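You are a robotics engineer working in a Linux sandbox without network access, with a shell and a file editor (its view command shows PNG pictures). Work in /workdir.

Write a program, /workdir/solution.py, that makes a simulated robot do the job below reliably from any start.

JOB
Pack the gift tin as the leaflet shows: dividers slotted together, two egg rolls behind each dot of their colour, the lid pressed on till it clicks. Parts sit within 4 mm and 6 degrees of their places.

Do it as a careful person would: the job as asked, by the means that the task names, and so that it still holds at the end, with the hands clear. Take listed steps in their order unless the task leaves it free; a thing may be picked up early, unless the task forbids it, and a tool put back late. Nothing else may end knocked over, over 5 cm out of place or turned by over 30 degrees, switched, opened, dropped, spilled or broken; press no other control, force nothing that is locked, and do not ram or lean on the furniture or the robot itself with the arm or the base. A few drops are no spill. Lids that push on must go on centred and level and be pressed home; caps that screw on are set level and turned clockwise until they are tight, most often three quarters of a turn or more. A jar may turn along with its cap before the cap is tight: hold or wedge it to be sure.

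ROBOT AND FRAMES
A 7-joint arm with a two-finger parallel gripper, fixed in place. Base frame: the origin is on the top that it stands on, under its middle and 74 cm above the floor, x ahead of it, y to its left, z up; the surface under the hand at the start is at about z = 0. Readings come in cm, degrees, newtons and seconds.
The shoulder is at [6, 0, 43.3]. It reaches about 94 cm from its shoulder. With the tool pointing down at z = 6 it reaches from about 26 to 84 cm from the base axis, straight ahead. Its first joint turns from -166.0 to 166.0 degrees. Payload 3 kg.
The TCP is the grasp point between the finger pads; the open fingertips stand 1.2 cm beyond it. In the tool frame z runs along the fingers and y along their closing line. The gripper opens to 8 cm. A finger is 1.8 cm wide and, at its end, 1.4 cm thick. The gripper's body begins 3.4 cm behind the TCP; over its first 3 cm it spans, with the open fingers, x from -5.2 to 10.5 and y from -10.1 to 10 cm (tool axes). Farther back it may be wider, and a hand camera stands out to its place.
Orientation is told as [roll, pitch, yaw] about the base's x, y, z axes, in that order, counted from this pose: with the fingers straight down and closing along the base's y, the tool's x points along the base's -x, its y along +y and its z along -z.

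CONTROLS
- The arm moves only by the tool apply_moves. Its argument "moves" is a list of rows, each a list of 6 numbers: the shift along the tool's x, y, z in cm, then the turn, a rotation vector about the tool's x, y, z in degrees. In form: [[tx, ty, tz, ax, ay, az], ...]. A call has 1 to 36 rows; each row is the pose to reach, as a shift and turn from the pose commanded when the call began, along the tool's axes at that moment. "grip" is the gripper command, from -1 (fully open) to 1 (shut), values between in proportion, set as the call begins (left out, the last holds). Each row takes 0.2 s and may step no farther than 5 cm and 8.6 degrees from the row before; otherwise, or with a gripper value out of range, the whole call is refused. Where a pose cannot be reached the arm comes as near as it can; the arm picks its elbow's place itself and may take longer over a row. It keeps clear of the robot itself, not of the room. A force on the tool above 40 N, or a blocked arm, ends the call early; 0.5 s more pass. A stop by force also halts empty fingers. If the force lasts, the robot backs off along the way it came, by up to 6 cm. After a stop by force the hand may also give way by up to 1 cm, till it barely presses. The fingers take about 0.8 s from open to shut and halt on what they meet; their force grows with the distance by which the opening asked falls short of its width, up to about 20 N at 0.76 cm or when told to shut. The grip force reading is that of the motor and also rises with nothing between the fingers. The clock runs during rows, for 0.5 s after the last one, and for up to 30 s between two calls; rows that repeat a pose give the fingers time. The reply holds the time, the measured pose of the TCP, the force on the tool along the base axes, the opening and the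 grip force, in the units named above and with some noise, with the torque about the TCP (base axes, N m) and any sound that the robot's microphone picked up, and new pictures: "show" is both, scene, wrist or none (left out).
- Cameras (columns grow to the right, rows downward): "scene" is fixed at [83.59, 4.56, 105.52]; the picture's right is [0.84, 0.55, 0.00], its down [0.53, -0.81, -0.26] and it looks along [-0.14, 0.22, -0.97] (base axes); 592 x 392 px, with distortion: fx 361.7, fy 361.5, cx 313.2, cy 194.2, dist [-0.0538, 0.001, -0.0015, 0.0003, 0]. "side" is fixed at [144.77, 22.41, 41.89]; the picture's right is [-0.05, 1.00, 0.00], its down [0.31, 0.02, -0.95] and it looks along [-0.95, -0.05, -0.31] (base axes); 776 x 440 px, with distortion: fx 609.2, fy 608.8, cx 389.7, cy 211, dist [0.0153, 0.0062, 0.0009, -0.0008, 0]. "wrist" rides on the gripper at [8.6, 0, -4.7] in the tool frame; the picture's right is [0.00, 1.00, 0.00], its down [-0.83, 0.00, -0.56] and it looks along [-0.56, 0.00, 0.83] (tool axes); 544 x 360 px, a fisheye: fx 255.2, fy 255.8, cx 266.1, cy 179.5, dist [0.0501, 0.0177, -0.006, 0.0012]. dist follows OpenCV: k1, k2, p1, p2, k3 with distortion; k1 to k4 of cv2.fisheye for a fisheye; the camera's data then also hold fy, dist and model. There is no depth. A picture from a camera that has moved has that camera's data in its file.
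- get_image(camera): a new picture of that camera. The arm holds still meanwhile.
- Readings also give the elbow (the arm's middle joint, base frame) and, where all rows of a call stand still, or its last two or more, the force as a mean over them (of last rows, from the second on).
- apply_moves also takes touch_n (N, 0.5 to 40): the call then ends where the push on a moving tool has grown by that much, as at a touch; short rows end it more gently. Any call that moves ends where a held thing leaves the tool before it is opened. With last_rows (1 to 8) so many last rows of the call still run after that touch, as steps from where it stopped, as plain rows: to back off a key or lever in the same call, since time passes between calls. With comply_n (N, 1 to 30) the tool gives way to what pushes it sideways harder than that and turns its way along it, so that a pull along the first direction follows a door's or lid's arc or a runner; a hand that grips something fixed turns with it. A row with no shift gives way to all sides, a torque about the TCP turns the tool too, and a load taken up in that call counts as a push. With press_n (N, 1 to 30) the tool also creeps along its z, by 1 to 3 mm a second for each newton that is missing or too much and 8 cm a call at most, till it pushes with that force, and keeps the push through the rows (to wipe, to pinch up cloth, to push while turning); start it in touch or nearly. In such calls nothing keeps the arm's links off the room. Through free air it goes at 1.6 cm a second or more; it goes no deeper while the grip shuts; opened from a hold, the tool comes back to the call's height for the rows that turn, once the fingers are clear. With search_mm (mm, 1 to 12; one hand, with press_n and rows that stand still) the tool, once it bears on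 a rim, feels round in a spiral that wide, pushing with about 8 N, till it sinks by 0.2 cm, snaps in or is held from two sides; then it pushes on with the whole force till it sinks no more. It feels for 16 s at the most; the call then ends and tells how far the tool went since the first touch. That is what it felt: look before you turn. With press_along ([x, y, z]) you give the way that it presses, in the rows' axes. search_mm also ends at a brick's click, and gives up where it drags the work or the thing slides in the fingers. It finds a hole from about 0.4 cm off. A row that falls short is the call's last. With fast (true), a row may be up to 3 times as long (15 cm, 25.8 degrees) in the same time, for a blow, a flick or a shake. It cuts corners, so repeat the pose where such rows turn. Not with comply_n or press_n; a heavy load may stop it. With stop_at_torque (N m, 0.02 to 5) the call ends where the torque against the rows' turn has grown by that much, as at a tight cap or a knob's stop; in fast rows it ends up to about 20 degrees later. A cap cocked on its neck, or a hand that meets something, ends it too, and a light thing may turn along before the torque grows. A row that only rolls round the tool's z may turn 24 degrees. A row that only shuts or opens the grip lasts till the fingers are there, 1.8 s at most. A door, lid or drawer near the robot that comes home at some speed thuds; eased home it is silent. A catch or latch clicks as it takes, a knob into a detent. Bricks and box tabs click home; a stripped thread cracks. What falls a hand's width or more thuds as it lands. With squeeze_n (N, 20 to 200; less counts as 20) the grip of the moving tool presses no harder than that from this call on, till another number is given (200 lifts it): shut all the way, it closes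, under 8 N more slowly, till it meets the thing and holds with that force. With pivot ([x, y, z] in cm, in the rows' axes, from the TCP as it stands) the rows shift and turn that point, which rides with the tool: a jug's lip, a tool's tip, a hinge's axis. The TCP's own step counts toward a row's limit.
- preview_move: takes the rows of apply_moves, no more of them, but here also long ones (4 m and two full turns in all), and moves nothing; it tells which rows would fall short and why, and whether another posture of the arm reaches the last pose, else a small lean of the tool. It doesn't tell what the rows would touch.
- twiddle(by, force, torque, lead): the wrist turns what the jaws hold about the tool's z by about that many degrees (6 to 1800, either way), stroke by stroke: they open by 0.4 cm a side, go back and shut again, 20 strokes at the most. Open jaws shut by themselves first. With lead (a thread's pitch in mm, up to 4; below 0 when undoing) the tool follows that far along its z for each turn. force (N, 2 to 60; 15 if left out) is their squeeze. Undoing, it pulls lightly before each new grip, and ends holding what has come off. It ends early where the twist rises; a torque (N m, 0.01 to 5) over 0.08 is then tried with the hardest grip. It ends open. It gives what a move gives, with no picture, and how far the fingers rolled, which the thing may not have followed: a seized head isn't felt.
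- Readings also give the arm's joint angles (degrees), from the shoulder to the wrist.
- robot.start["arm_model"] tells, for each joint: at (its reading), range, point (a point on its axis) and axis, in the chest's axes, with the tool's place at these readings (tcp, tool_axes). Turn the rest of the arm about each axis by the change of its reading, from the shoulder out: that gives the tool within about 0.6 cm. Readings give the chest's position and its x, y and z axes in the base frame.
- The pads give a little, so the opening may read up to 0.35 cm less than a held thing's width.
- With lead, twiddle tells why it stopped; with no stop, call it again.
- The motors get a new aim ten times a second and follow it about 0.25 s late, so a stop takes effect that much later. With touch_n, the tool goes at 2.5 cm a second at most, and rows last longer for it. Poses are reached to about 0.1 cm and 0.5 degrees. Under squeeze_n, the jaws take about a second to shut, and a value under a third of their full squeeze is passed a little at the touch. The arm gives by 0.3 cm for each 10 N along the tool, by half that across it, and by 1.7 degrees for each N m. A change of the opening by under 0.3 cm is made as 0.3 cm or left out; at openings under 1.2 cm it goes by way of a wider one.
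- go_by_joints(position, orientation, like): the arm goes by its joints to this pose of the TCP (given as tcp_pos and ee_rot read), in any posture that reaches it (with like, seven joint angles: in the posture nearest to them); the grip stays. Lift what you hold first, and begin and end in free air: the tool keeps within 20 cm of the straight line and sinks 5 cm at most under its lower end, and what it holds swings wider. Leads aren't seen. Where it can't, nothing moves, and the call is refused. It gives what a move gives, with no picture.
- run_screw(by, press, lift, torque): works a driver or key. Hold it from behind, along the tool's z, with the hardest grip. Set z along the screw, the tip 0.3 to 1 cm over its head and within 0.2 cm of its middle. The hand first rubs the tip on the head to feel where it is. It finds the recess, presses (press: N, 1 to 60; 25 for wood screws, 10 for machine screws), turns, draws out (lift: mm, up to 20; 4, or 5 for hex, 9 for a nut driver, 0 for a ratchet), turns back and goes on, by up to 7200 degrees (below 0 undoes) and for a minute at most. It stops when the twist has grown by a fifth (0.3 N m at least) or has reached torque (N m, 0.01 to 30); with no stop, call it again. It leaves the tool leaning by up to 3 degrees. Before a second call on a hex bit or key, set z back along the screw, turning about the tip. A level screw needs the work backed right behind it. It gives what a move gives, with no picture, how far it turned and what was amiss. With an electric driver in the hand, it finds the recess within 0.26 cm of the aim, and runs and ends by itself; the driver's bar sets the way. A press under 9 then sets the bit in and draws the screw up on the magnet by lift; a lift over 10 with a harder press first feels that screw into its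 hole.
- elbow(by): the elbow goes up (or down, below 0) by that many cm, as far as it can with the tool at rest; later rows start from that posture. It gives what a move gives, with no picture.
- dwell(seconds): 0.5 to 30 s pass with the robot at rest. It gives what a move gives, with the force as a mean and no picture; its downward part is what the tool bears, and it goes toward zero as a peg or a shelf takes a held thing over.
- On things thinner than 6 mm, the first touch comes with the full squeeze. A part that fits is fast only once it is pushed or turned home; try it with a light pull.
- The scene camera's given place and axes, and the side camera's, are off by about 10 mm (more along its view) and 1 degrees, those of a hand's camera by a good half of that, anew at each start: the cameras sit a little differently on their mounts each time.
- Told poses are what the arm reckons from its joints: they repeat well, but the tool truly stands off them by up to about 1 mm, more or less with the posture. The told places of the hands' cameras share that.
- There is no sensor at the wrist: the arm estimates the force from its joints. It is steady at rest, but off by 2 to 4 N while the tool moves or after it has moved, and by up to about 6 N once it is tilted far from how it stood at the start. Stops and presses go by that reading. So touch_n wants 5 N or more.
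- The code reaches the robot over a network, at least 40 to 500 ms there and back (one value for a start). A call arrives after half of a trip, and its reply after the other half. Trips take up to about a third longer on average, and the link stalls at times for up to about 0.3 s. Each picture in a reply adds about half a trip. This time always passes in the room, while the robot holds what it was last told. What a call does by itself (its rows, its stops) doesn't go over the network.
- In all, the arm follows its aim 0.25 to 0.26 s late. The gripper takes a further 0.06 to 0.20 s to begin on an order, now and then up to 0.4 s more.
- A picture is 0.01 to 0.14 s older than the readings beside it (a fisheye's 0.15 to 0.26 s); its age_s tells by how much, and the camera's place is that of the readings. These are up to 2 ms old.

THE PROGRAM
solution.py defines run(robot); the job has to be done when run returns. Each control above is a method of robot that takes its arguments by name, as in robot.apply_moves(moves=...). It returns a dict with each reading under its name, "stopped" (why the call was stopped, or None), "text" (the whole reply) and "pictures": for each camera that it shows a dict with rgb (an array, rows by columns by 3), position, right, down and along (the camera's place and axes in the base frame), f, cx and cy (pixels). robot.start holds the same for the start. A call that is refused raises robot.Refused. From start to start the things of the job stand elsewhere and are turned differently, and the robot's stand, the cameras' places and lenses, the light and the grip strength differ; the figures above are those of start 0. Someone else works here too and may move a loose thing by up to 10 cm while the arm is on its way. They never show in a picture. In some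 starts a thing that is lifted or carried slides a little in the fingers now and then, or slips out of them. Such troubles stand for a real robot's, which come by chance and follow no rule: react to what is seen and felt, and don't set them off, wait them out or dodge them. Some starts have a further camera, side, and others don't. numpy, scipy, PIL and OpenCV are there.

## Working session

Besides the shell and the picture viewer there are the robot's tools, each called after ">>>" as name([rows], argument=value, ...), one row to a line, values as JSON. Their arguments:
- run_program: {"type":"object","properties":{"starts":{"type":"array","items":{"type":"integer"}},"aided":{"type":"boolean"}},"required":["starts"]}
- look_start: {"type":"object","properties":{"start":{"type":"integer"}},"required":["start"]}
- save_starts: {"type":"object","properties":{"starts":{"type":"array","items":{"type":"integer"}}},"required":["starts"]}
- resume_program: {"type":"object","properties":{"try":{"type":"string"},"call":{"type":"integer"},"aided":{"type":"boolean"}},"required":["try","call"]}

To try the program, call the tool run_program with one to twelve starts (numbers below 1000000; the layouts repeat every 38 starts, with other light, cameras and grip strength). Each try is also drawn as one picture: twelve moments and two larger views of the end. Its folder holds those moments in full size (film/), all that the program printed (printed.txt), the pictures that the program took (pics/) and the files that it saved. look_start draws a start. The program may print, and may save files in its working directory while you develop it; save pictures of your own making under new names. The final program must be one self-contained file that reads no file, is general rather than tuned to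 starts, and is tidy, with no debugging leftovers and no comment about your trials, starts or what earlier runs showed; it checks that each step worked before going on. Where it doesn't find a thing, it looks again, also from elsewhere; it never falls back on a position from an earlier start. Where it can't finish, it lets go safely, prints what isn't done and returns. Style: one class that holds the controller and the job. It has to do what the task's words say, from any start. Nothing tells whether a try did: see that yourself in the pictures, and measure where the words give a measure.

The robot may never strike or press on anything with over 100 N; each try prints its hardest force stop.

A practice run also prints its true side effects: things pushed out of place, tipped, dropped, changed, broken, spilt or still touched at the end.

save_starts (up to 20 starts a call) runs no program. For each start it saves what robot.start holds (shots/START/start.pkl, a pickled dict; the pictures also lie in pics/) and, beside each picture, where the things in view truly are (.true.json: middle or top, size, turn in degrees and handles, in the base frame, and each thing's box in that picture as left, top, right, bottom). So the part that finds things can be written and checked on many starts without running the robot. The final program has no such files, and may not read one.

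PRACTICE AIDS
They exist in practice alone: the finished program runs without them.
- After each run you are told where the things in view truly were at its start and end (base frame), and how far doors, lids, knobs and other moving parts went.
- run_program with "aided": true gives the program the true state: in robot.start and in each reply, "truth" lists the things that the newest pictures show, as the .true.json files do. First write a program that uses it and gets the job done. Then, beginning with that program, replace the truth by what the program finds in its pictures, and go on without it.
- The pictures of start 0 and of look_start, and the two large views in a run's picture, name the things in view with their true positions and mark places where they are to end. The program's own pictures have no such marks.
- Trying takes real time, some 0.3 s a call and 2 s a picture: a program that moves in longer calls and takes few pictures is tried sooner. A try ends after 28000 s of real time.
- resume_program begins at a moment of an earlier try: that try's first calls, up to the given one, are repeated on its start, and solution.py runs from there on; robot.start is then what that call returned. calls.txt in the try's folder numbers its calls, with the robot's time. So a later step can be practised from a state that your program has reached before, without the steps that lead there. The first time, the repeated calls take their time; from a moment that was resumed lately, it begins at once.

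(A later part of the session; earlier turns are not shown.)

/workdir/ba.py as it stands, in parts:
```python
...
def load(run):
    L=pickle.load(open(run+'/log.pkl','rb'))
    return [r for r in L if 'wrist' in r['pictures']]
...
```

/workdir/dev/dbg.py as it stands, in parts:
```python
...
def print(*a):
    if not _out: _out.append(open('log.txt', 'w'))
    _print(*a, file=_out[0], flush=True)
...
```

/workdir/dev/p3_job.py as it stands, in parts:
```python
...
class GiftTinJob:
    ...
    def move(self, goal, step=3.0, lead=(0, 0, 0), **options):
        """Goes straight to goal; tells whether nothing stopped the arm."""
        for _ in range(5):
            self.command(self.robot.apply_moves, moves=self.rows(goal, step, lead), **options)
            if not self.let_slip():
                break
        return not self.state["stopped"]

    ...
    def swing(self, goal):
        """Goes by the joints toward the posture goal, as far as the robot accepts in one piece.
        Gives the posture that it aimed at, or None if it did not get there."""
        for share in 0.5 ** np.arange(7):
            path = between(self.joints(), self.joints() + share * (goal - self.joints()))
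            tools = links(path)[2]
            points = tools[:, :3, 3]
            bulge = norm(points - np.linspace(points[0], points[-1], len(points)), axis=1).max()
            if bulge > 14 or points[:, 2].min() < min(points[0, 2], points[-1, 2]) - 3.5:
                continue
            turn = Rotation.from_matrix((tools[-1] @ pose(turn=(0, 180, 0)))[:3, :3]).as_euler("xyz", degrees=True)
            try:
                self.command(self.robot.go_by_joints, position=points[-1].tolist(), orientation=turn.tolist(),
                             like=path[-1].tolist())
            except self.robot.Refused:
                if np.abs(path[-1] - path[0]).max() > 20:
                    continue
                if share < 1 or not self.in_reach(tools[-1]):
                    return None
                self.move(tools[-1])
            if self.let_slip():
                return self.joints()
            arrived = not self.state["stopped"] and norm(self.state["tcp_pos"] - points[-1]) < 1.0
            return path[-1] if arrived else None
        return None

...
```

View /workdir/v/dots.png

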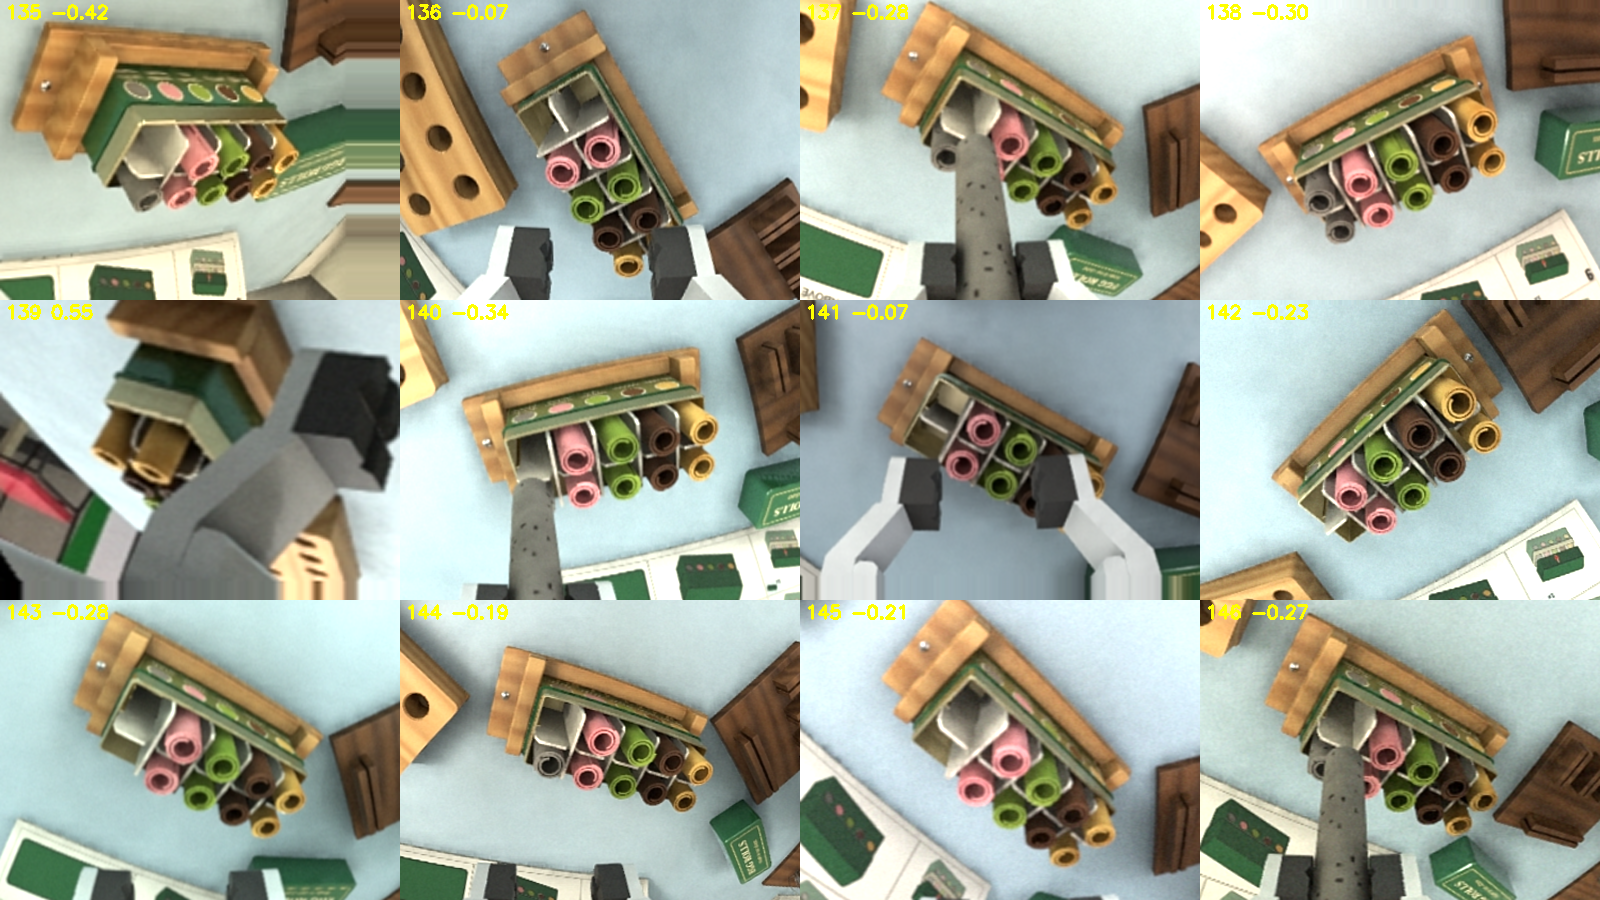

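>>> run_program(starts=[147,148,149,150,151,152,153,154,155,156,157,158])

```text
start 147: the program ran to its end; ended at 758 s after 504 calls; force stops 0; side effects: none; picture: runs/041_start147/film.png
truly, at the start (base frame, cm): long divider middle [25.6, 27.6, 5.1], turned 18.0 degrees; short divider middle [22.2, 17.6, 5.1], turned 108.0 degrees; short divider middle [26.2, 18.9, 5.1], turned 108.0 degrees; short divider middle [30.2, 20.2, 5.1], turned 108.0 degrees; short divider middle [34.2, 21.4, 5.1], turned 108.0 degrees; plain egg roll middle [65.9, 15.5, 5.1], turned -102.0 degrees; plain egg roll middle [60.3, 11.1, 5.1], turned -55.0 degrees; cocoa egg roll middle [73.8, 8.3, 5.1], turned -8.0 degrees; cocoa egg roll middle [56.9, 17.3, 5.1], turned 39.0 degrees; green tea egg roll middle [55.8, 12.1, 5.1], turned 86.0 degrees; green tea egg roll middle [70.4, 14.5, 5.1], turned 133.0 degrees; strawberry egg roll middle [64.8, 10.2, 5.1], turned -180.0 degrees; strawberry egg roll middle [74.9, 13.6, 5.1], turned -133.0 degrees; black sesame egg roll middle [61.4, 16.4, 5.1], turned -86.0 degrees; black sesame egg roll middle [69.3, 9.2, 5.1], turned -39.0 degrees; gift tin lid middle [24.6, 37.1, 2.2], turned -4.0 degrees
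truly, at the end (base frame, cm): long divider middle [53.1, 26.9, 5.4], turned 0.0 degrees; short divider middle [57.2, 26.9, 5.4], turned 89.0 degrees; short divider middle [54.4, 26.9, 5.4], turned 90.0 degrees; short divider middle [51.8, 26.9, 5.4], turned 90.0 degrees; short divider middle [49.1, 26.9, 5.4], turned 90.0 degrees; plain egg roll middle [47.8, 28.2, 5.8], turned -60.0 degrees; plain egg roll middle [47.8, 25.5, 5.8], turned -44.0 degrees; cocoa egg roll middle [50.4, 25.6, 5.8], turned 18.0 degrees; cocoa egg roll middle [50.4, 28.1, 5.8], turned 51.0 degrees; green tea egg roll middle [53.1, 25.5, 5.8], turned 99.0 degrees; green tea egg roll middle [53.1, 28.1, 5.8], turned 176.0 degrees; strawberry egg roll middle [55.7, 25.5, 5.8], turned -153.0 degrees; strawberry egg roll middle [55.6, 28.1, 5.8], turned -136.0 degrees; black sesame egg roll middle [58.4, 28.2, 5.8], turned -74.0 degrees; black sesame egg roll middle [58.4, 25.5, 5.8], turned -12.0 degrees; gift tin lid middle [53.1, 26.9, 8.5], turned 0.0 degrees

start 148: the program ran to its end; ended at 747 s after 500 calls; force stops 0; side effects: none; picture: runs/041_start148/film.png
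truly, at the start (base frame, cm): long divider middle [35.8, 1.5, 5.1], turned -52.0 degrees; short divider middle [25.2, 1.2, 5.1], turned 38.0 degrees; short divider middle [27.8, -2.1, 5.1], turned 38.0 degrees; short divider middle [30.4, -5.4, 5.1], turned 38.0 degrees; short divider middle [33.0, -8.7, 5.1], turned 38.0 degrees; plain egg roll middle [57.5, -40.7, 5.1], turned -142.0 degrees; plain egg roll middle [50.4, -40.4, 5.1], turned -95.0 degrees; cocoa egg roll middle [58.9, -51.2, 5.1], turned -48.0 degrees; cocoa egg roll middle [51.8, -33.4, 5.1], turned -1.0 degrees; green tea egg roll middle [47.5, -36.7, 5.1], turned 46.0 degrees; green tea egg roll middle [60.3, -44.3, 5.1], turned 93.0 degrees; strawberry egg roll middle [53.2, -44.0, 5.1], turned 140.0 degrees; strawberry egg roll middle [63.1, -47.9, 5.1], turned -173.0 degrees; black sesame egg roll middle [54.6, -37.0, 5.1], turned -126.0 degrees; black sesame egg roll middle [56.0, -47.6, 5.1], turned -79.0 degrees; gift tin lid middle [39.9, 9.4, 2.2], turned -39.0 degrees
truly, at the end (base frame, cm): long divider middle [49.4, -18.4, 5.4], turned -45.0 degrees; short divider middle [52.2, -21.2, 5.4], turned 45.0 degrees; short divider middle [50.3, -19.3, 5.4], turned 45.0 degrees; short divider middle [48.4, -17.5, 5.4], turned 45.0 degrees; short divider middle [46.6, -15.6, 5.4], turned 45.0 degrees; plain egg roll middle [46.6, -13.9, 5.8], turned -76.0 degrees; plain egg roll middle [44.8, -15.7, 5.8], turned -104.0 degrees; cocoa egg roll middle [46.5, -17.6, 5.8], turned -72.0 degrees; cocoa egg roll middle [48.3, -15.7, 5.8], turned 36.0 degrees; green tea egg roll middle [48.4, -19.5, 5.8], turned 52.0 degrees; green tea egg roll middle [50.3, -17.7, 5.8], turned 69.0 degrees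; strawberry egg roll middle [50.4, -21.3, 5.8], turned 134.0 degrees; strawberry egg roll middle [52.1, -19.4, 5.8], turned 179.0 degrees; black sesame egg roll middle [54.0, -21.3, 5.8], turned -104.0 degrees; black sesame egg roll middle [52.2, -23.1, 5.8], turned -87.0 degrees; gift tin lid middle [49.4, -18.4, 8.4], turned -45.0 degrees

start 149: the program ran to its end; ended at 824 s after 479 calls; force stops 0; side effects: none; picture: runs/041_start149/film.png
truly, at the start (base frame, cm): long divider middle [25.5, 58.2, 5.1], turned -96.0 degrees; short divider middle [17.7, 65.4, 5.1], turned -6.0 degrees; short divider middle [17.3, 61.2, 5.1], turned -6.0 degrees; short divider middle [16.8, 57.0, 5.1], turned -6.0 degrees; short divider middle [16.4, 52.8, 5.1], turned -6.0 degrees; plain egg roll middle [31.7, 8.9, 5.1], turned -176.0 degrees; plain egg roll middle [26.0, 13.1, 5.1], turned -129.0 degrees; cocoa egg roll middle [26.9, -0.7, 5.1], turned -82.0 degrees; cocoa egg roll middle [31.1, 18.0, 5.1], turned -35.0 degrees; green tea egg roll middle [25.7, 17.7, 5.1], turned 12.0 degrees; green tea egg roll middle [32.0, 4.3, 5.1], turned 59.0 degrees; strawberry egg roll middle [26.3, 8.5, 5.1], turned 106.0 degrees; strawberry egg roll middle [32.3, -0.3, 5.1], turned 153.0 degrees; black sesame egg roll middle [31.4, 13.5, 5.1], turned -160.0 degrees; black sesame egg roll middle [26.6, 3.9, 5.1], turned -113.0 degrees; gift tin lid middle [38.4, 51.0, 2.2], turned -102.0 degrees
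truly, at the end (base frame, cm): long divider middle [26.8, 37.1, 5.4], turned -90.0 degrees; short divider middle [26.8, 41.0, 5.4], turned 0.0 degrees; short divider middle [26.8, 38.4, 5.4], turned 0.0 degrees; short divider middle [26.8, 35.7, 5.4], turned 0.0 degrees; short divider middle [26.8, 33.1, 5.4], turned 0.0 degrees; plain egg roll middle [28.1, 42.2, 5.8], turned -135.0 degrees; plain egg roll middle [25.5, 42.3, 5.8], turned -88.0 degrees; cocoa egg roll middle [25.5, 39.7, 5.8], turned 16.0 degrees; cocoa egg roll middle [28.2, 39.7, 5.8], turned -9.0 degrees; green tea egg roll middle [25.5, 37.0, 5.8], turned 23.0 degrees; green tea egg roll middle [28.1, 37.0, 5.8], turned 115.0 degrees; strawberry egg roll middle [25.6, 34.4, 5.8], turned 148.0 degrees; strawberry egg roll middle [28.1, 34.5, 5.8], turned -166.0 degrees; black sesame egg roll middle [28.1, 31.7, 5.8], turned -150.0 degrees; black sesame egg roll middle [25.5, 31.8, 5.8], turned -88.0 degrees; gift tin lid middle [26.8, 37.1, 8.5], turned -90.0 degrees

start 150: the program ran to its end; ended at 835 s after 465 calls; force stops 0; side effects: none; picture: runs/041_start150/film.png
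truly, at the start (base frame, cm): long divider middle [28.0, 62.7, 5.1], turned -72.0 degrees; short divider middle [18.0, 66.1, 5.1], turned 18.0 degrees; short divider middle [19.3, 62.1, 5.1], turned 18.0 degrees; short divider middle [20.5, 58.1, 5.1], turned 18.0 degrees; short divider middle [21.8, 54.1, 5.1], turned 18.0 degrees; plain egg roll middle [36.6, 6.2, 5.1], turned 166.0 degrees; plain egg roll middle [32.5, 11.9, 5.1], turned -147.0 degrees; cocoa egg roll middle [29.2, -1.4, 5.1], turned -100.0 degrees; cocoa egg roll middle [38.9, 15.1, 5.1], turned -53.0 degrees; green tea egg roll middle [33.6, 16.4, 5.1], turned -6.0 degrees; green tea egg roll middle [35.5, 1.7, 5.1], turned 41.0 degrees; strawberry egg roll middle [31.4, 7.5, 5.1], turned 88.0 degrees; strawberry egg roll middle [34.4, -2.8, 5.1], turned 135.0 degrees; black sesame egg roll middle [37.7, 10.6, 5.1], turned -178.0 degrees; black sesame egg roll middle [30.3, 3.0, 5.1], turned -131.0 degrees; gift tin lid middle [42.5, 53.6, 2.2], turned -87.0 degrees
truly, at the end (base frame, cm): long divider middle [26.8, 37.1, 5.4], turned -90.0 degrees; short divider middle [26.8, 41.1, 5.4], turned 0.0 degrees; short divider middle [26.8, 38.4, 5.4], turned 0.0 degrees; short divider middle [26.8, 35.8, 5.4], turned 0.0 degrees; short divider middle [26.8, 33.1, 5.4], turned 0.0 degrees; plain egg roll middle [28.1, 42.4, 5.8], turned -180.0 degrees; plain egg roll middle [25.5, 42.3, 5.8], turned -103.0 degrees; cocoa egg roll middle [25.6, 39.6, 5.8], turned -11.0 degrees; cocoa egg roll middle [28.1, 39.6, 5.8], turned -23.0 degrees; green tea egg roll middle [25.6, 37.1, 5.8], turned 8.0 degrees; green tea egg roll middle [28.2, 37.0, 5.8], turned 85.0 degrees; strawberry egg roll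 middle [25.5, 34.4, 5.8], turned 71.0 degrees; strawberry egg roll middle [28.2, 34.4, 5.8], turned 180.0 degrees; black sesame egg roll middle [28.2, 31.7, 5.8], turned -135.0 degrees; black sesame egg roll middle [25.6, 31.8, 5.8], turned -87.0 degrees; gift tin lid middle [26.8, 37.1, 8.5], turned -90.0 degrees

start 151: the program ran to its end; ended at 956 s after 581 calls; force stops 0; side effects: none; picture: runs/041_start151/film.png
truly, at the start (base frame, cm): long divider middle [25.2, 28.8, 5.1], turned 3.0 degrees; short divider middle [19.3, 20.0, 5.1], turned 93.0 degrees; short divider middle [23.5, 20.2, 5.1], turned 93.0 degrees; short divider middle [27.7, 20.4, 5.1], turned 93.0 degrees; short divider middle [31.9, 20.6, 5.1], turned 93.0 degrees; plain egg roll middle [77.5, 25.3, 5.1], turned -58.0 degrees; plain egg roll middle [76.5, 18.2, 5.1], turned -11.0 degrees; cocoa egg roll middle [88.2, 25.6, 5.1], turned 36.0 degrees; cocoa egg roll middle [69.7, 20.3, 5.1], turned 83.0 degrees; green tea egg roll middle [72.6, 15.8, 5.1], turned 130.0 degrees; green tea egg roll middle [81.4, 27.7, 5.1], turned 177.0 degrees; strawberry egg roll middle [80.4, 20.7, 5.1], turned -136.0 degrees; strawberry egg roll middle [85.3, 30.2, 5.1], turned -89.0 degrees; black sesame egg roll middle [73.6, 22.8, 5.1], turned -42.0 degrees; black sesame egg roll middle [84.3, 23.2, 5.1], turned 5.0 degrees; gift tin lid middle [24.2, 37.9, 2.2], turned 0.0 degrees
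truly, at the end (base frame, cm): long divider middle [48.1, 21.7, 5.4], turned 0.0 degrees; short divider middle [52.1, 21.7, 5.4], turned 91.0 degrees; short divider middle [49.5, 21.7, 5.4], turned 90.0 degrees; short divider middle [46.8, 21.7, 5.4], turned 90.0 degrees; short divider middle [44.2, 21.8, 5.4], turned 90.0 degrees; plain egg roll middle [42.8, 20.4, 5.8], turned 29.0 degrees; plain egg roll middle [42.8, 23.0, 5.8], turned 62.0 degrees; cocoa egg roll middle [45.4, 23.0, 5.8], turned -105.0 degrees; cocoa egg roll middle [45.4, 20.5, 5.8], turned 82.0 degrees; green tea egg roll middle [48.1, 23.0, 5.8], turned 114.0 degrees; green tea egg roll middle [48.0, 20.4, 5.8], turned 115.0 degrees; strawberry egg roll middle [50.7, 23.1, 5.8], turned 180.0 degrees; strawberry egg roll middle [50.7, 20.4, 5.8], turned 149.0 degrees; black sesame egg roll middle [53.3, 20.5, 5.8], turned -75.0 degrees; black sesame egg roll middle [53.3, 23.0, 5.8], turned -74.0 degrees; gift tin lid middle [48.1, 21.8, 8.5], turned 0.0 degrees

start 152: the program ran to its end; ended at 824 s after 481 calls; force stops 0; side effects: none; picture: runs/041_start152/film.png
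truly, at the start (base frame, cm): long divider middle [33.8, 22.7, 5.1], turned -33.0 degrees; short divider middle [23.9, 19.1, 5.1], turned 57.0 degrees; short divider middle [27.4, 16.8, 5.1], turned 57.0 degrees; short divider middle [30.9, 14.4, 5.1], turned 57.0 degrees; short divider middle [34.4, 12.1, 5.1], turned 57.0 degrees; plain egg roll middle [81.6, 27.1, 5.1], turned -124.0 degrees; plain egg roll middle [74.8, 25.1, 5.1], turned -77.0 degrees; cocoa egg roll middle [86.3, 17.5, 5.1], turned -30.0 degrees; cocoa egg roll middle [73.9, 32.1, 5.1], turned 17.0 degrees; green tea egg roll middle [70.9, 27.6, 5.1], turned 64.0 degrees; green tea egg roll middle [85.4, 24.5, 5.1], turned 111.0 degrees; strawberry egg roll middle [78.6, 22.6, 5.1], turned 158.0 degrees; strawberry egg roll middle [89.2, 22.0, 5.1], turned -155.0 degrees; black sesame egg roll middle [77.7, 29.6, 5.1], turned -108.0 degrees; black sesame egg roll middle [82.4, 20.0, 5.1], turned -61.0 degrees; gift tin lid middle [25.5, 36.0, 2.2], turned 0.0 degrees
truly, at the end (base frame, cm): long divider middle [53.1, 26.9, 5.4], turned 0.0 degrees; short divider middle [57.0, 26.8, 5.4], turned 90.0 degrees; short divider middle [54.4, 26.8, 5.4], turned 90.0 degrees; short divider middle [51.7, 26.8, 5.4], turned 90.0 degrees; short divider middle [49.1, 26.9, 5.4], turned 90.0 degrees; plain egg roll middle [47.7, 28.1, 5.8], turned 180.0 degrees; plain egg roll middle [47.7, 25.5, 5.8], turned -13.0 degrees; cocoa egg roll middle [50.4, 25.5, 5.8], turned -116.0 degrees; cocoa egg roll middle [50.4, 28.2, 5.8], turned -24.0 degrees; green tea egg roll middle [53.1, 25.4, 5.8], turned 98.0 degrees; green tea egg roll middle [53.0, 28.2, 5.8], turned 57.0 degrees; strawberry egg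 roll middle [55.7, 25.5, 5.8], turned -138.0 degrees; strawberry egg roll middle [55.7, 28.1, 5.8], turned 120.0 degrees; black sesame egg roll middle [58.3, 28.1, 5.8], turned -148.0 degrees; black sesame egg roll middle [58.3, 25.5, 5.8], turned -104.0 degrees; gift tin lid middle [53.1, 26.8, 8.5], turned 0.0 degrees

start 153: the program ran to its end; ended at 958 s after 514 calls; force stops 0; side effects: none; picture: runs/041_start153/film.png
truly, at the start (base frame, cm): long divider middle [21.5, 26.0, 5.1], turned 22.0 degrees; short divider middle [18.7, 15.8, 5.1], turned 112.0 degrees; short divider middle [22.7, 17.4, 5.1], turned 112.0 degrees; short divider middle [26.6, 18.9, 5.1], turned 112.0 degrees; short divider middle [30.5, 20.4, 5.1], turned 112.0 degrees; plain egg roll middle [74.1, 24.1, 5.1], turned -77.0 degrees; plain egg roll middle [70.9, 17.8, 5.1], turned -30.0 degrees; cocoa egg roll middle [84.3, 21.0, 5.1], turned 17.0 degrees; cocoa egg roll middle [65.2, 22.0, 5.1], turned 64.0 degrees; green tea egg roll middle [66.4, 16.7, 5.1], turned 111.0 degrees; green tea egg roll middle [78.6, 25.2, 5.1], turned 158.0 degrees; strawberry egg roll middle [75.4, 18.8, 5.1], turned -155.0 degrees; strawberry egg roll middle [83.1, 26.2, 5.1], turned -108.0 degrees; black sesame egg roll middle [69.7, 23.1, 5.1], turned -61.0 degrees; black sesame egg roll middle [79.9, 19.9, 5.1], turned -14.0 degrees; gift tin lid middle [27.5, 36.1, 2.2], turned 0.0 degrees
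truly, at the end (base frame, cm): long divider middle [48.1, 21.8, 5.4], turned 0.0 degrees; short divider middle [52.0, 21.8, 5.4], turned 90.0 degrees; short divider middle [49.4, 21.8, 5.4], turned 90.0 degrees; short divider middle [46.8, 21.8, 5.4], turned 90.0 degrees; short divider middle [44.1, 21.8, 5.4], turned 90.0 degrees; plain egg roll middle [42.8, 20.4, 5.8], turned -60.0 degrees; plain egg roll middle [42.8, 23.1, 5.8], turned -15.0 degrees; cocoa egg roll middle [45.5, 23.0, 5.8], turned -58.0 degrees; cocoa egg roll middle [45.5, 20.5, 5.8], turned 96.0 degrees; green tea egg roll middle [48.1, 23.0, 5.8], turned 143.0 degrees; green tea egg roll middle [48.1, 20.5, 5.8], turned -124.0 degrees; strawberry egg roll middle [50.7, 23.2, 5.8], turned 178.0 degrees; strawberry egg roll middle [50.7, 20.6, 5.8], turned 150.0 degrees; black sesame egg roll middle [53.4, 20.4, 5.8], turned -29.0 degrees; black sesame egg roll middle [53.3, 23.1, 5.8], turned 45.0 degrees; gift tin lid middle [48.1, 21.8, 8.4], turned 0.0 degrees

start 154: the program ran to its end; ended at 1035 s after 525 calls; force stops 0; side effects: none; picture: runs/041_start154/film.png
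truly, at the start (base frame, cm): long divider middle [22.3, 25.7, 5.1], turned 9.0 degrees; short divider middle [17.3, 16.3, 5.1], turned 99.0 degrees; short divider middle [21.5, 16.9, 5.1], turned 99.0 degrees; short divider middle [25.6, 17.6, 5.1], turned 99.0 degrees; short divider middle [29.8, 18.2, 5.1], turned 99.0 degrees; plain egg roll middle [74.1, 33.9, 5.1], turned -108.0 degrees; plain egg roll middle [68.0, 30.2, 5.1], turned -61.0 degrees; cocoa egg roll middle [81.1, 25.9, 5.1], turned -14.0 degrees; cocoa egg roll middle [65.4, 36.8, 5.1], turned 33.0 degrees; green tea egg roll middle [63.6, 31.7, 5.1], turned 80.0 degrees; green tea egg roll middle [78.4, 32.4, 5.1], turned 127.0 degrees; strawberry egg roll middle [72.4, 28.8, 5.1], turned 174.0 degrees; strawberry egg roll middle [82.8, 31.0, 5.1], turned -139.0 degrees; black sesame egg roll middle [69.7, 35.3, 5.1], turned -92.0 degrees; black sesame egg roll middle [76.7, 27.3, 5.1], turned -45.0 degrees; gift tin lid middle [21.0, 39.8, 2.2], turned 4.0 degrees
truly, at the end (base frame, cm): long divider middle [43.1, 26.9, 5.4], turned 0.0 degrees; short divider middle [47.0, 26.8, 5.4], turned 90.0 degrees; short divider middle [44.4, 26.9, 5.4], turned 91.0 degrees; short divider middle [41.8, 26.8, 5.4], turned 90.0 degrees; short divider middle [39.1, 26.9, 5.4], turned 90.0 degrees; plain egg roll middle [37.8, 28.1, 5.8], turned -135.0 degrees; plain egg roll middle [37.8, 25.5, 5.8], turned 1.0 degrees; cocoa egg roll middle [40.4, 25.5, 5.8], turned -104.0 degrees; cocoa egg roll middle [40.4, 28.2, 5.8], turned 96.0 degrees; green tea egg roll middle [43.0, 25.6, 5.8], turned 128.0 degrees; green tea egg roll middle [43.0, 28.1, 5.8], turned 71.0 degrees; strawberry egg roll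 middle [45.6, 25.5, 5.8], turned 148.0 degrees; strawberry egg roll middle [45.8, 28.3, 5.8], turned 135.0 degrees; black sesame egg roll middle [48.4, 28.1, 5.8], turned -45.0 degrees; black sesame egg roll middle [48.4, 25.5, 5.8], turned -87.0 degrees; gift tin lid middle [43.1, 26.9, 8.5], turned 0.0 degrees

start 155: the program ran to its end; ended at 779 s after 470 calls; force stops 0; side effects: none; picture: runs/041_start155/film.png
truly, at the start (base frame, cm): long divider middle [36.0, 21.6, 5.1], turned -32.0 degrees; short divider middle [26.1, 17.7, 5.1], turned 58.0 degrees; short divider middle [29.7, 15.5, 5.1], turned 58.0 degrees; short divider middle [33.3, 13.3, 5.1], turned 58.0 degrees; short divider middle [36.8, 11.1, 5.1], turned 58.0 degrees; plain egg roll middle [80.0, 28.4, 5.1], turned -105.0 degrees; plain egg roll middle [74.2, 24.5, 5.1], turned -58.0 degrees; cocoa egg roll middle [87.5, 20.8, 5.1], turned -11.0 degrees; cocoa egg roll middle [71.2, 30.9, 5.1], turned 36.0 degrees; green tea egg roll middle [69.7, 25.7, 5.1], turned 83.0 degrees; green tea egg roll middle [84.5, 27.2, 5.1], turned 130.0 degrees; strawberry egg roll middle [78.6, 23.2, 5.1], turned 177.0 degrees; strawberry egg roll middle [88.9, 26.0, 5.1], turned -136.0 degrees; black sesame egg roll middle [75.6, 29.7, 5.1], turned -89.0 degrees; black sesame egg roll middle [83.0, 22.0, 5.1], turned -42.0 degrees; gift tin lid middle [31.2, 41.5, 2.2], turned 8.0 degrees
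truly, at the end (base frame, cm): long divider middle [53.1, 26.8, 5.4], turned 0.0 degrees; short divider middle [57.0, 26.8, 5.4], turned 90.0 degrees; short divider middle [54.4, 26.8, 5.4], turned 90.0 degrees; short divider middle [51.7, 26.8, 5.4], turned 90.0 degrees; short divider middle [49.1, 26.9, 5.4], turned 91.0 degrees; plain egg roll middle [47.7, 28.2, 5.8], turned -150.0 degrees; plain egg roll middle [47.7, 25.5, 5.8], turned -88.0 degrees; cocoa egg roll middle [50.4, 25.5, 5.8], turned -116.0 degrees; cocoa egg roll middle [50.4, 28.1, 5.8], turned 81.0 degrees; green tea egg roll middle [53.0, 25.5, 5.8], turned 68.0 degrees; green tea egg roll middle [53.0, 28.2, 5.8], turned 87.0 degrees; strawberry egg roll middle [55.6, 25.6, 5.8], turned 146.0 degrees; strawberry egg roll middle [55.7, 28.2, 5.8], turned 120.0 degrees; black sesame egg roll middle [58.3, 28.1, 5.8], turned -134.0 degrees; black sesame egg roll middle [58.3, 25.6, 5.8], turned -87.0 degrees; gift tin lid middle [53.1, 26.8, 8.4], turned 0.0 degrees

start 156: the program ran to its end; ended at 745 s after 487 calls; force stops 0; side effects: none; picture: runs/041_start156/film.png
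truly, at the start (base frame, cm): long divider middle [64.4, 22.6, 5.1], turned -143.0 degrees; short divider middle [64.4, 33.2, 5.1], turned -53.0 degrees; short divider middle [61.0, 30.7, 5.1], turned -53.0 degrees; short divider middle [57.6, 28.2, 5.1], turned -53.0 degrees; short divider middle [54.3, 25.7, 5.1], turned -53.0 degrees; plain egg roll middle [30.5, -19.4, 5.1], turned 144.0 degrees; plain egg roll middle [28.8, -12.5, 5.1], turned -169.0 degrees; cocoa egg roll middle [20.7, -23.6, 5.1], turned -122.0 degrees; cocoa egg roll middle [35.9, -12.0, 5.1], turned -75.0 degrees; green tea egg roll middle [31.6, -8.8, 5.1], turned -28.0 degrees; green tea egg roll middle [27.8, -23.1, 5.1], turned 19.0 degrees; strawberry egg roll middle [26.1, -16.2, 5.1], turned 66.0 degrees; strawberry egg roll middle [25.0, -26.8, 5.1], turned 113.0 degrees; black sesame egg roll middle [33.2, -15.7, 5.1], turned 160.0 degrees; black sesame egg roll middle [23.4, -19.9, 5.1], turned -153.0 degrees; gift tin lid middle [71.9, 16.1, 2.2], turned -131.0 degrees
truly, at the end (base frame, cm): long divider middle [45.3, 7.2, 5.4], turned -135.0 degrees; short divider middle [48.1, 10.0, 5.4], turned -45.0 degrees; short divider middle [46.2, 8.2, 5.4], turned -45.0 degrees; short divider middle [44.3, 6.3, 5.4], turned -45.0 degrees; short divider middle [42.4, 4.4, 5.4], turned -45.0 degrees; plain egg roll middle [49.8, 10.0, 5.8], turned 135.0 degrees; plain egg roll middle [48.0, 12.0, 5.8], turned -105.0 degrees; cocoa egg roll middle [46.1, 10.1, 5.8], turned -56.0 degrees; cocoa egg roll middle [48.0, 8.1, 5.8], turned -39.0 degrees; green tea egg roll middle [44.2, 8.1, 5.8], turned -23.0 degrees; green tea egg roll middle [46.2, 6.3, 5.8], turned 60.0 degrees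; strawberry egg roll middle [42.3, 6.3, 5.8], turned 103.0 degrees; strawberry egg roll middle [44.1, 4.4, 5.8], turned 165.0 degrees; black sesame egg roll middle [42.3, 2.6, 5.8], turned 166.0 degrees; black sesame egg roll middle [40.4, 4.4, 5.8], turned -103.0 degrees; gift tin lid middle [45.2, 7.2, 8.4], turned -135.0 degrees

start 157: the program ran to its end; ended at 995 s after 532 calls; force stops 0; side effects: none; picture: runs/041_start157/film.png
truly, at the start (base frame, cm): long divider middle [24.7, 18.9, 5.1], turned 25.0 degrees; short divider middle [22.6, 8.5, 5.1], turned 115.0 degrees; short divider middle [26.4, 10.3, 5.1], turned 115.0 degrees; short divider middle [30.2, 12.1, 5.1], turned 115.0 degrees; short divider middle [34.0, 13.9, 5.1], turned 115.0 degrees; plain egg roll middle [73.9, 21.2, 5.1], turned -103.0 degrees; plain egg roll middle [68.2, 17.0, 5.1], turned -56.0 degrees; cocoa egg roll middle [81.7, 13.8, 5.1], turned -9.0 degrees; cocoa egg roll middle [64.9, 23.3, 5.1], turned 38.0 degrees; green tea egg roll middle [63.7, 18.0, 5.1], turned 85.0 degrees; green tea egg roll middle [78.4, 20.1, 5.1], turned 132.0 degrees; strawberry egg roll middle [72.7, 15.9, 5.1], turned 179.0 degrees; strawberry egg roll middle [82.9, 19.1, 5.1], turned -134.0 degrees; black sesame egg roll middle [69.4, 22.2, 5.1], turned -87.0 degrees; black sesame egg roll middle [77.2, 14.9, 5.1], turned -40.0 degrees; gift tin lid middle [22.4, 39.9, 2.2], turned 6.0 degrees
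truly, at the end (base frame, cm): long divider middle [48.1, 21.9, 5.4], turned 0.0 degrees; short divider middle [52.0, 21.9, 5.4], turned -90.0 degrees; short divider middle [49.4, 21.9, 5.4], turned -90.0 degrees; short divider middle [46.7, 21.9, 5.4], turned 90.0 degrees; short divider middle [44.1, 21.9, 5.4], turned -90.0 degrees; plain egg roll middle [42.7, 23.1, 5.8], turned -60.0 degrees; plain egg roll middle [42.8, 20.5, 5.8], turned 2.0 degrees; cocoa egg roll middle [45.4, 20.5, 5.8], turned 79.0 degrees; cocoa egg roll middle [45.4, 23.1, 5.8], turned 81.0 degrees; green tea egg roll middle [48.1, 20.5, 5.8], turned 113.0 degrees; green tea egg roll middle [48.0, 23.1, 5.8], turned -154.0 degrees; strawberry egg roll middle [50.7, 20.4, 5.8], turned 162.0 degrees; strawberry egg roll middle [50.6, 23.1, 5.8], turned -180.0 degrees; black sesame egg roll middle [53.3, 23.1, 5.8], turned -58.0 degrees; black sesame egg roll middle [53.4, 20.6, 5.8], turned 17.0 degrees; gift tin lid middle [44.9, 37.1, 3.0], turned -13.0 degrees
Not done, as the lid was not found. Still to be packed: lid.

start 158: the program ran to its end; ended at 746 s after 472 calls; force stops 0; side effects: none; picture: runs/041_start158/film.png
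truly, at the start (base frame, cm): long divider middle [30.6, 27.4, 5.1], turned -2.0 degrees; short divider middle [24.1, 19.1, 5.1], turned 88.0 degrees; short divider middle [28.3, 19.0, 5.1], turned 88.0 degrees; short divider middle [32.5, 18.9, 5.1], turned 88.0 degrees; short divider middle [36.6, 18.7, 5.1], turned 88.0 degrees; plain egg roll middle [81.6, 24.0, 5.1], turned -110.0 degrees; plain egg roll middle [75.4, 20.5, 5.1], turned -63.0 degrees; cocoa egg roll middle [88.4, 15.8, 5.1], turned -16.0 degrees; cocoa egg roll middle [72.9, 27.2, 5.1], turned 31.0 degrees; green tea egg roll middle [71.1, 22.1, 5.1], turned 78.0 degrees; green tea egg roll middle [85.9, 22.5, 5.1], turned 125.0 degrees; strawberry egg roll middle [79.7, 18.9, 5.1], turned 172.0 degrees; strawberry egg roll middle [90.2, 20.9, 5.1], turned -141.0 degrees; black sesame egg roll middle [77.2, 25.6, 5.1], turned -94.0 degrees; black sesame egg roll middle [84.0, 17.4, 5.1], turned -47.0 degrees; gift tin lid middle [41.2, 40.4, 2.2], turned 6.0 degrees
truly, at the end (base frame, cm): long divider middle [53.1, 26.8, 5.4], turned 0.0 degrees; short divider middle [57.1, 26.8, 5.4], turned 90.0 degrees; short divider middle [54.4, 26.9, 5.4], turned 90.0 degrees; short divider middle [51.7, 26.9, 5.4], turned 90.0 degrees; short divider middle [49.1, 26.8, 5.4], turned 90.0 degrees; plain egg roll middle [47.8, 28.0, 5.8], turned -150.0 degrees; plain egg roll middle [47.8, 25.5, 5.8], turned 2.0 degrees; cocoa egg roll middle [50.5, 25.6, 5.8], turned -116.0 degrees; cocoa egg roll middle [50.4, 28.1, 5.8], turned -10.0 degrees; green tea egg roll middle [53.0, 25.5, 5.8], turned 67.0 degrees; green tea egg roll middle [53.0, 28.1, 5.8], turned 56.0 degrees; strawberry egg roll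 middle [55.7, 25.5, 5.8], turned -123.0 degrees; strawberry egg roll middle [55.8, 28.1, 5.8], turned 120.0 degrees; black sesame egg roll middle [58.4, 28.1, 5.8], turned -135.0 degrees; black sesame egg roll middle [58.4, 25.5, 5.8], turned -87.0 degrees; gift tin lid middle [53.1, 26.8, 8.5], turned 0.0 degrees
```

```bash
cd /workdir; tail -75 runs/041_start157/calls.txt | tr '\n' ';' | sed 's/apply_moves/am/g; s/go_by_joints/gj/g'; echo; ls runs/041_start157/pics/*wrist.png | tail -24 | xargs -n1 basename | tr '\n' ' '
python - <<'EOF'
import cv2,glob,numpy as np,json
fs=sorted(glob.glob('/workdir/runs/041_start157/pics/*wrist.png'))[-20:]
ims=[]
for f in fs:
    im=cv2.resize(cv2.imread(f),(408,270),interpolation=cv2.INTER_AREA); cv2.putText(im,f.split('/')[-1][:3],(30,20),0,0.6,(0,255,255),2); ims.append(im)
cv2.imwrite('/workdir/v/a.png',np.vstack([np.hstack(ims[i:i+4]) for i in range(0,20,4)]))
EOF
```

```text
456 781.4 s am;457 784.0 s am;458 785.9 s am;459 788.8 s gj;460 789.0 s preview_move;461 790.0 s am;462 791.8 s am;463 793.6 s am;464 795.4 s am;465 797.3 s am;466 799.3 s am;467 800.5 s am;468 802.3 s am;469 803.2 s am;470 806.6 s gj;471 808.3 s am;472 812.1 s am;473 814.9 s gj;474 815.2 s preview_move;475 816.2 s am;476 820.4 s am;477 821.4 s am;478 827.2 s am;479 828.4 s am;480 830.7 s am;481 831.7 s am;482 834.3 s am;483 836.5 s am;484 839.0 s gj;485 840.2 s gj;486 841.5 s gj;487 841.8 s preview_move;488 843.6 s am;489 845.2 s gj;490 847.9 s gj;491 849.6 s am;492 858.9 s gj;493 859.9 s am;494 870.7 s gj;495 871.6 s am;496 874.7 s gj;497 875.7 s am;498 879.1 s gj;499 880.1 s am;500 889.0 s gj;501 890.0 s am;502 895.9 s get_image;503 900.5 s gj;504 902.2 s am;505 911.6 s gj;506 912.6 s am;507 917.6 s get_image;508 922.4 s gj;509 924.4 s gj;510 926.7 s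 gj;511 929.7 s gj;512 931.5 s am;513 938.1 s gj;514 939.1 s am;515 943.0 s get_image;516 946.6 s gj;517 949.7 s gj;518 953.0 s gj;519 953.9 s am;520 954.3 s get_image;521 962.0 s gj;522 963.0 s am;523 963.4 s get_image;524 973.1 s gj;525 975.2 s gj;526 976.2 s am;527 983.0 s gj;528 987.1 s gj;529 988.1 s am;530 994.9 s am;
464_wrist.png 468_wrist.png 485_wrist.png 493_wrist.png 497_wrist.png 514_wrist.png 522_wrist.png 524_wrist.png 528_wrist.png 531_wrist.png 545_wrist.png 547_wrist.png 550_wrist.png 552_wrist.png 554_wrist.png 556_wrist.png 559_wrist.png 561_wrist.png 567_wrist.png 569_wrist.png 574_wrist.png 577_wrist.png 581_wrist.png 584_wrist.png 
```

View /workdir/v/a.png

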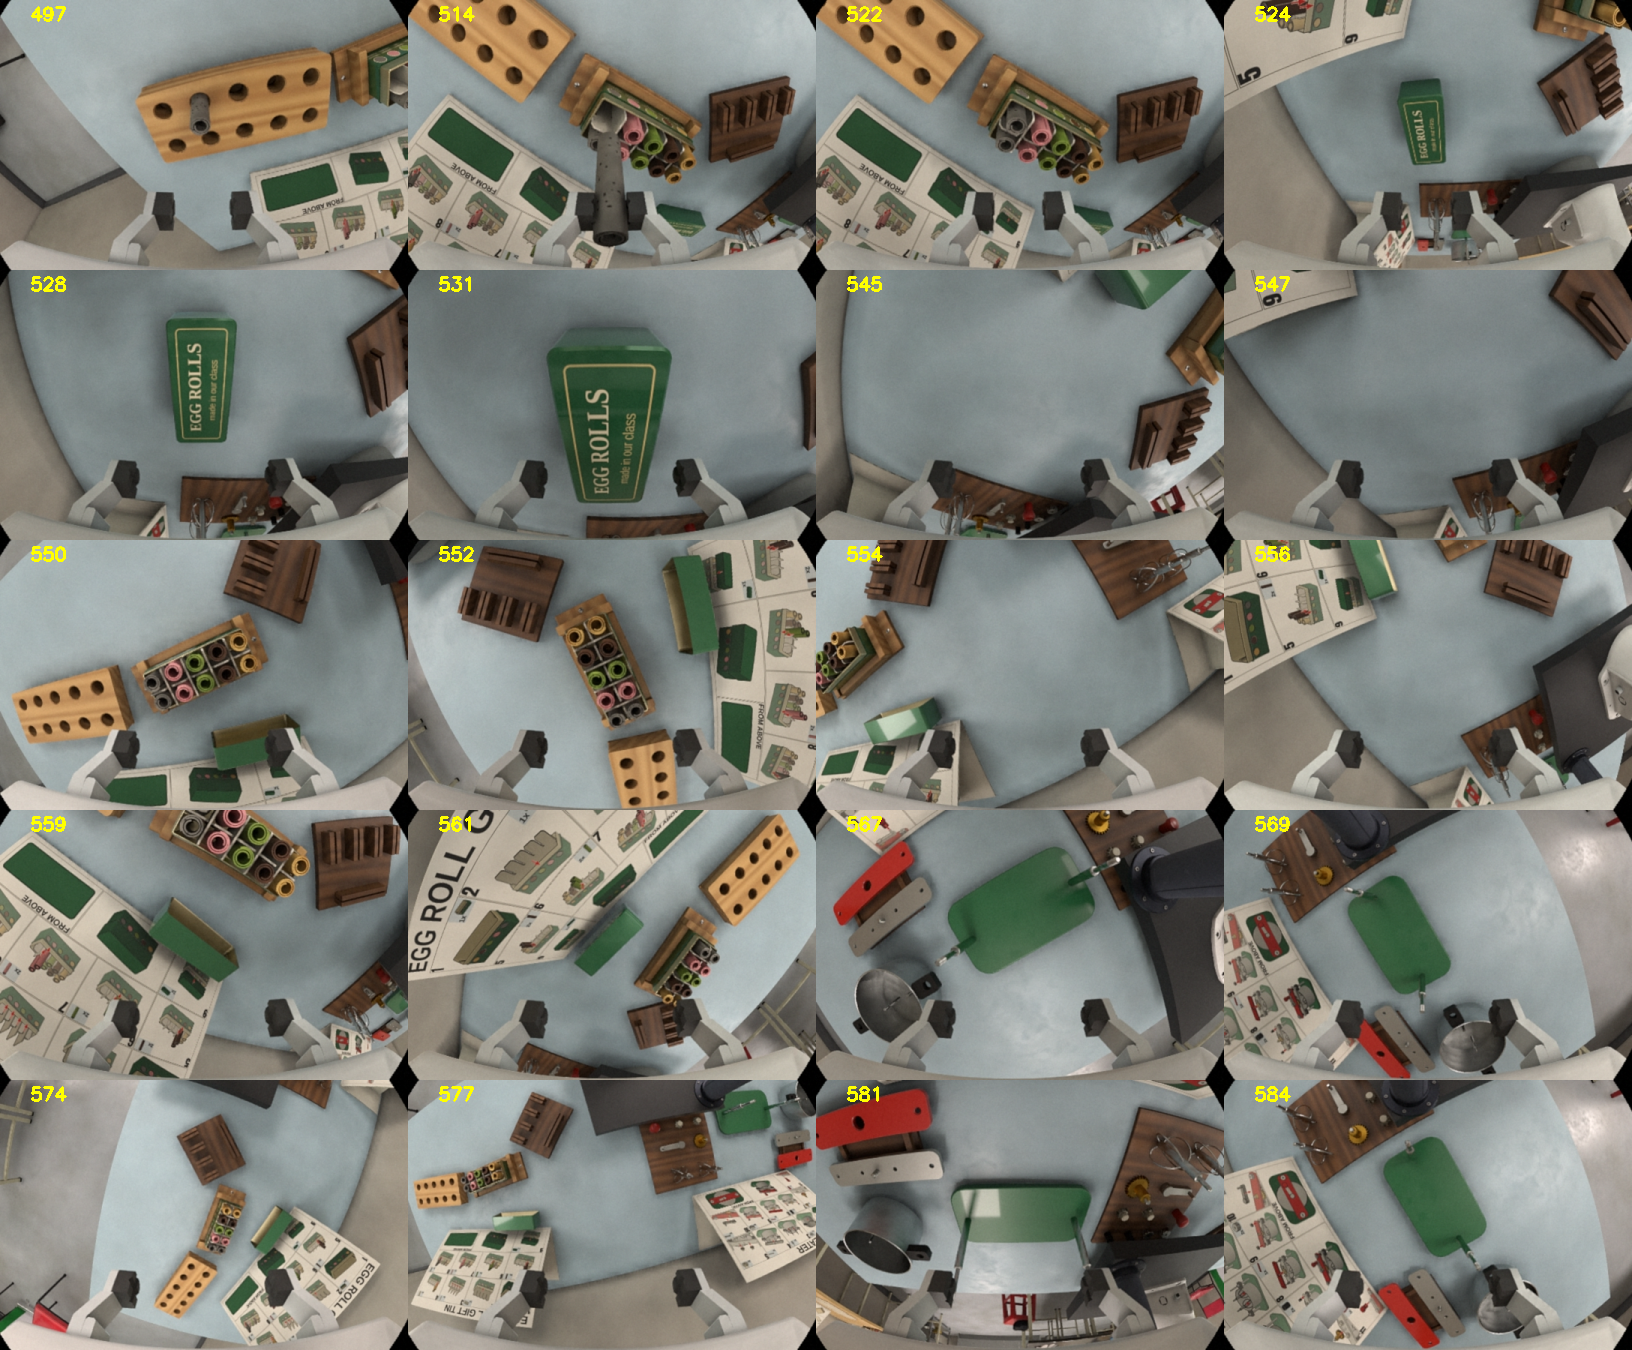

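```bash
cd /workdir; python - <<'EOF'
import pickle,glob,numpy as np,os
np.set_printoptions(precision=1,suppress=True)
for f in sorted(glob.glob('/workdir/runs/0[23]*/trace.pkl')):
    try: T=pickle.load(open(f,'rb'))
    except Exception: continue
    last=None;first=None
    for r in T:
        for t in r.get('truth') or []:
            if 'lid' in t['name']:
                last=t; first=first or t
    if last and last['tilt']>20: print(f[14:27],first['centre'],'->',last['centre'],last['yaw'],last['tilt'])
EOF
for d in runs/04[01]_start*; do echo -n "${d:14}:$(ls $d/pics/*wrist.png | wc -l) "; done
```

```text
035_start89/t [40.4, 64.2, 2.2] -> [45.8, 50.4, 2.2] -92.0 180
035_start95/t [33.9, 52.0, 2.2] -> [27.6, 47.2, 2.2] -94.0 180
135:64 136:59 137:64 138:63 139:67 140:59 141:59 142:63 143:63 144:62 145:63 146:60 147:63 148:63 149:60 150:59 151:76 152:61 153:63 154:65 155:59 156:60 157:76 158:61 
```

```bash
cd /workdir; python - <<'EOF'
import cv2,glob,numpy as np,json
fs=sorted(glob.glob('/workdir/runs/041_start151/pics/*wrist.png'))
ims=[]
for f in fs:
    im=cv2.resize(cv2.imread(f),(181,120),interpolation=cv2.INTER_AREA); cv2.putText(im,f.split('/')[-1][:3],(12,12),0,0.4,(0,255,255),1); ims.append(im)
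ims+=[0*ims[0]]*(81-len(ims))
cv2.imwrite('/workdir/v/a.png',np.vstack([np.hstack(ims[i:i+9]) for i in range(0,81,9)]))
L=[r for r in __import__('pickle').load(open('/workdir/runs/035_start95/log.pkl','rb'))][-10:]
L+=[r for r in __import__('pickle').load(open('/workdir/runs/035_start89/log.pkl','rb'))][-10:]
ims=[]
for r in L:
    im=cv2.resize(r['pic']['rgb'][...,::-1],(326,216),interpolation=cv2.INTER_AREA); cv2.putText(im,str(r['n']),(20,16),0,0.5,(0,255,255),1); ims.append(im)
cv2.imwrite('/workdir/v/b.png',np.vstack([np.hstack(ims[i:i+5]) for i in range(0,20,5)]))
EOF
cat /tmp/shift.py
```

```text
import os
_take, _put = Dev.take, Dev.put
RNG = np.random.default_rng(int.from_bytes(os.urandom(4), 'big'))
SHOVE, DROP = RNG.random() < 0.5, RNG.random() < 0.5
def shove(s, name):
    a = RNG.uniform(0, 2 * np.pi); d = RNG.uniform(4, 10); yaw = RNG.uniform(-25, 25)
    if name == 'lid': a = np.radians(heading(s.places['tin']) + RNG.uniform(-170, -60))
    s.places[name] = pose((d * np.cos(a), d * np.sin(a), 0)) @ s.places[name] @ flat(0, 0, yaw); s.note('SHOVE', name, round(d), round(yaw))
def take(s, part, seat):
    s.count = getattr(s, 'count', 0) + 1
    if SHOVE and not part.get('shoved') and (s.count in (1, 9) or part['kind'] == 'lid'):
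        part['shoved'] = True; shove(s, part['on'])
    return _take(s, part, seat)
def put(s, part, seat):
    if DROP and part['kind'] == 'lid' and not part.get('dropped'):
        part['dropped'] = True; share = RNG.uniform(0.1, 0.6)
        s.move(pose(share * (s.places['tin'] - s.hand())[:3, 3] * (1, 1, 0)) @ s.hand()); s.rest(grip=-1); s.rest(grip=1)
        s.note('DROPPED', round(share, 2), [(t['centre'], t['yaw'], t['tilt']) for t in s.robot.truth if 'lid' in t['name']])
    return _put(s, part, seat)
Dev.take, Dev.put = take, put
```

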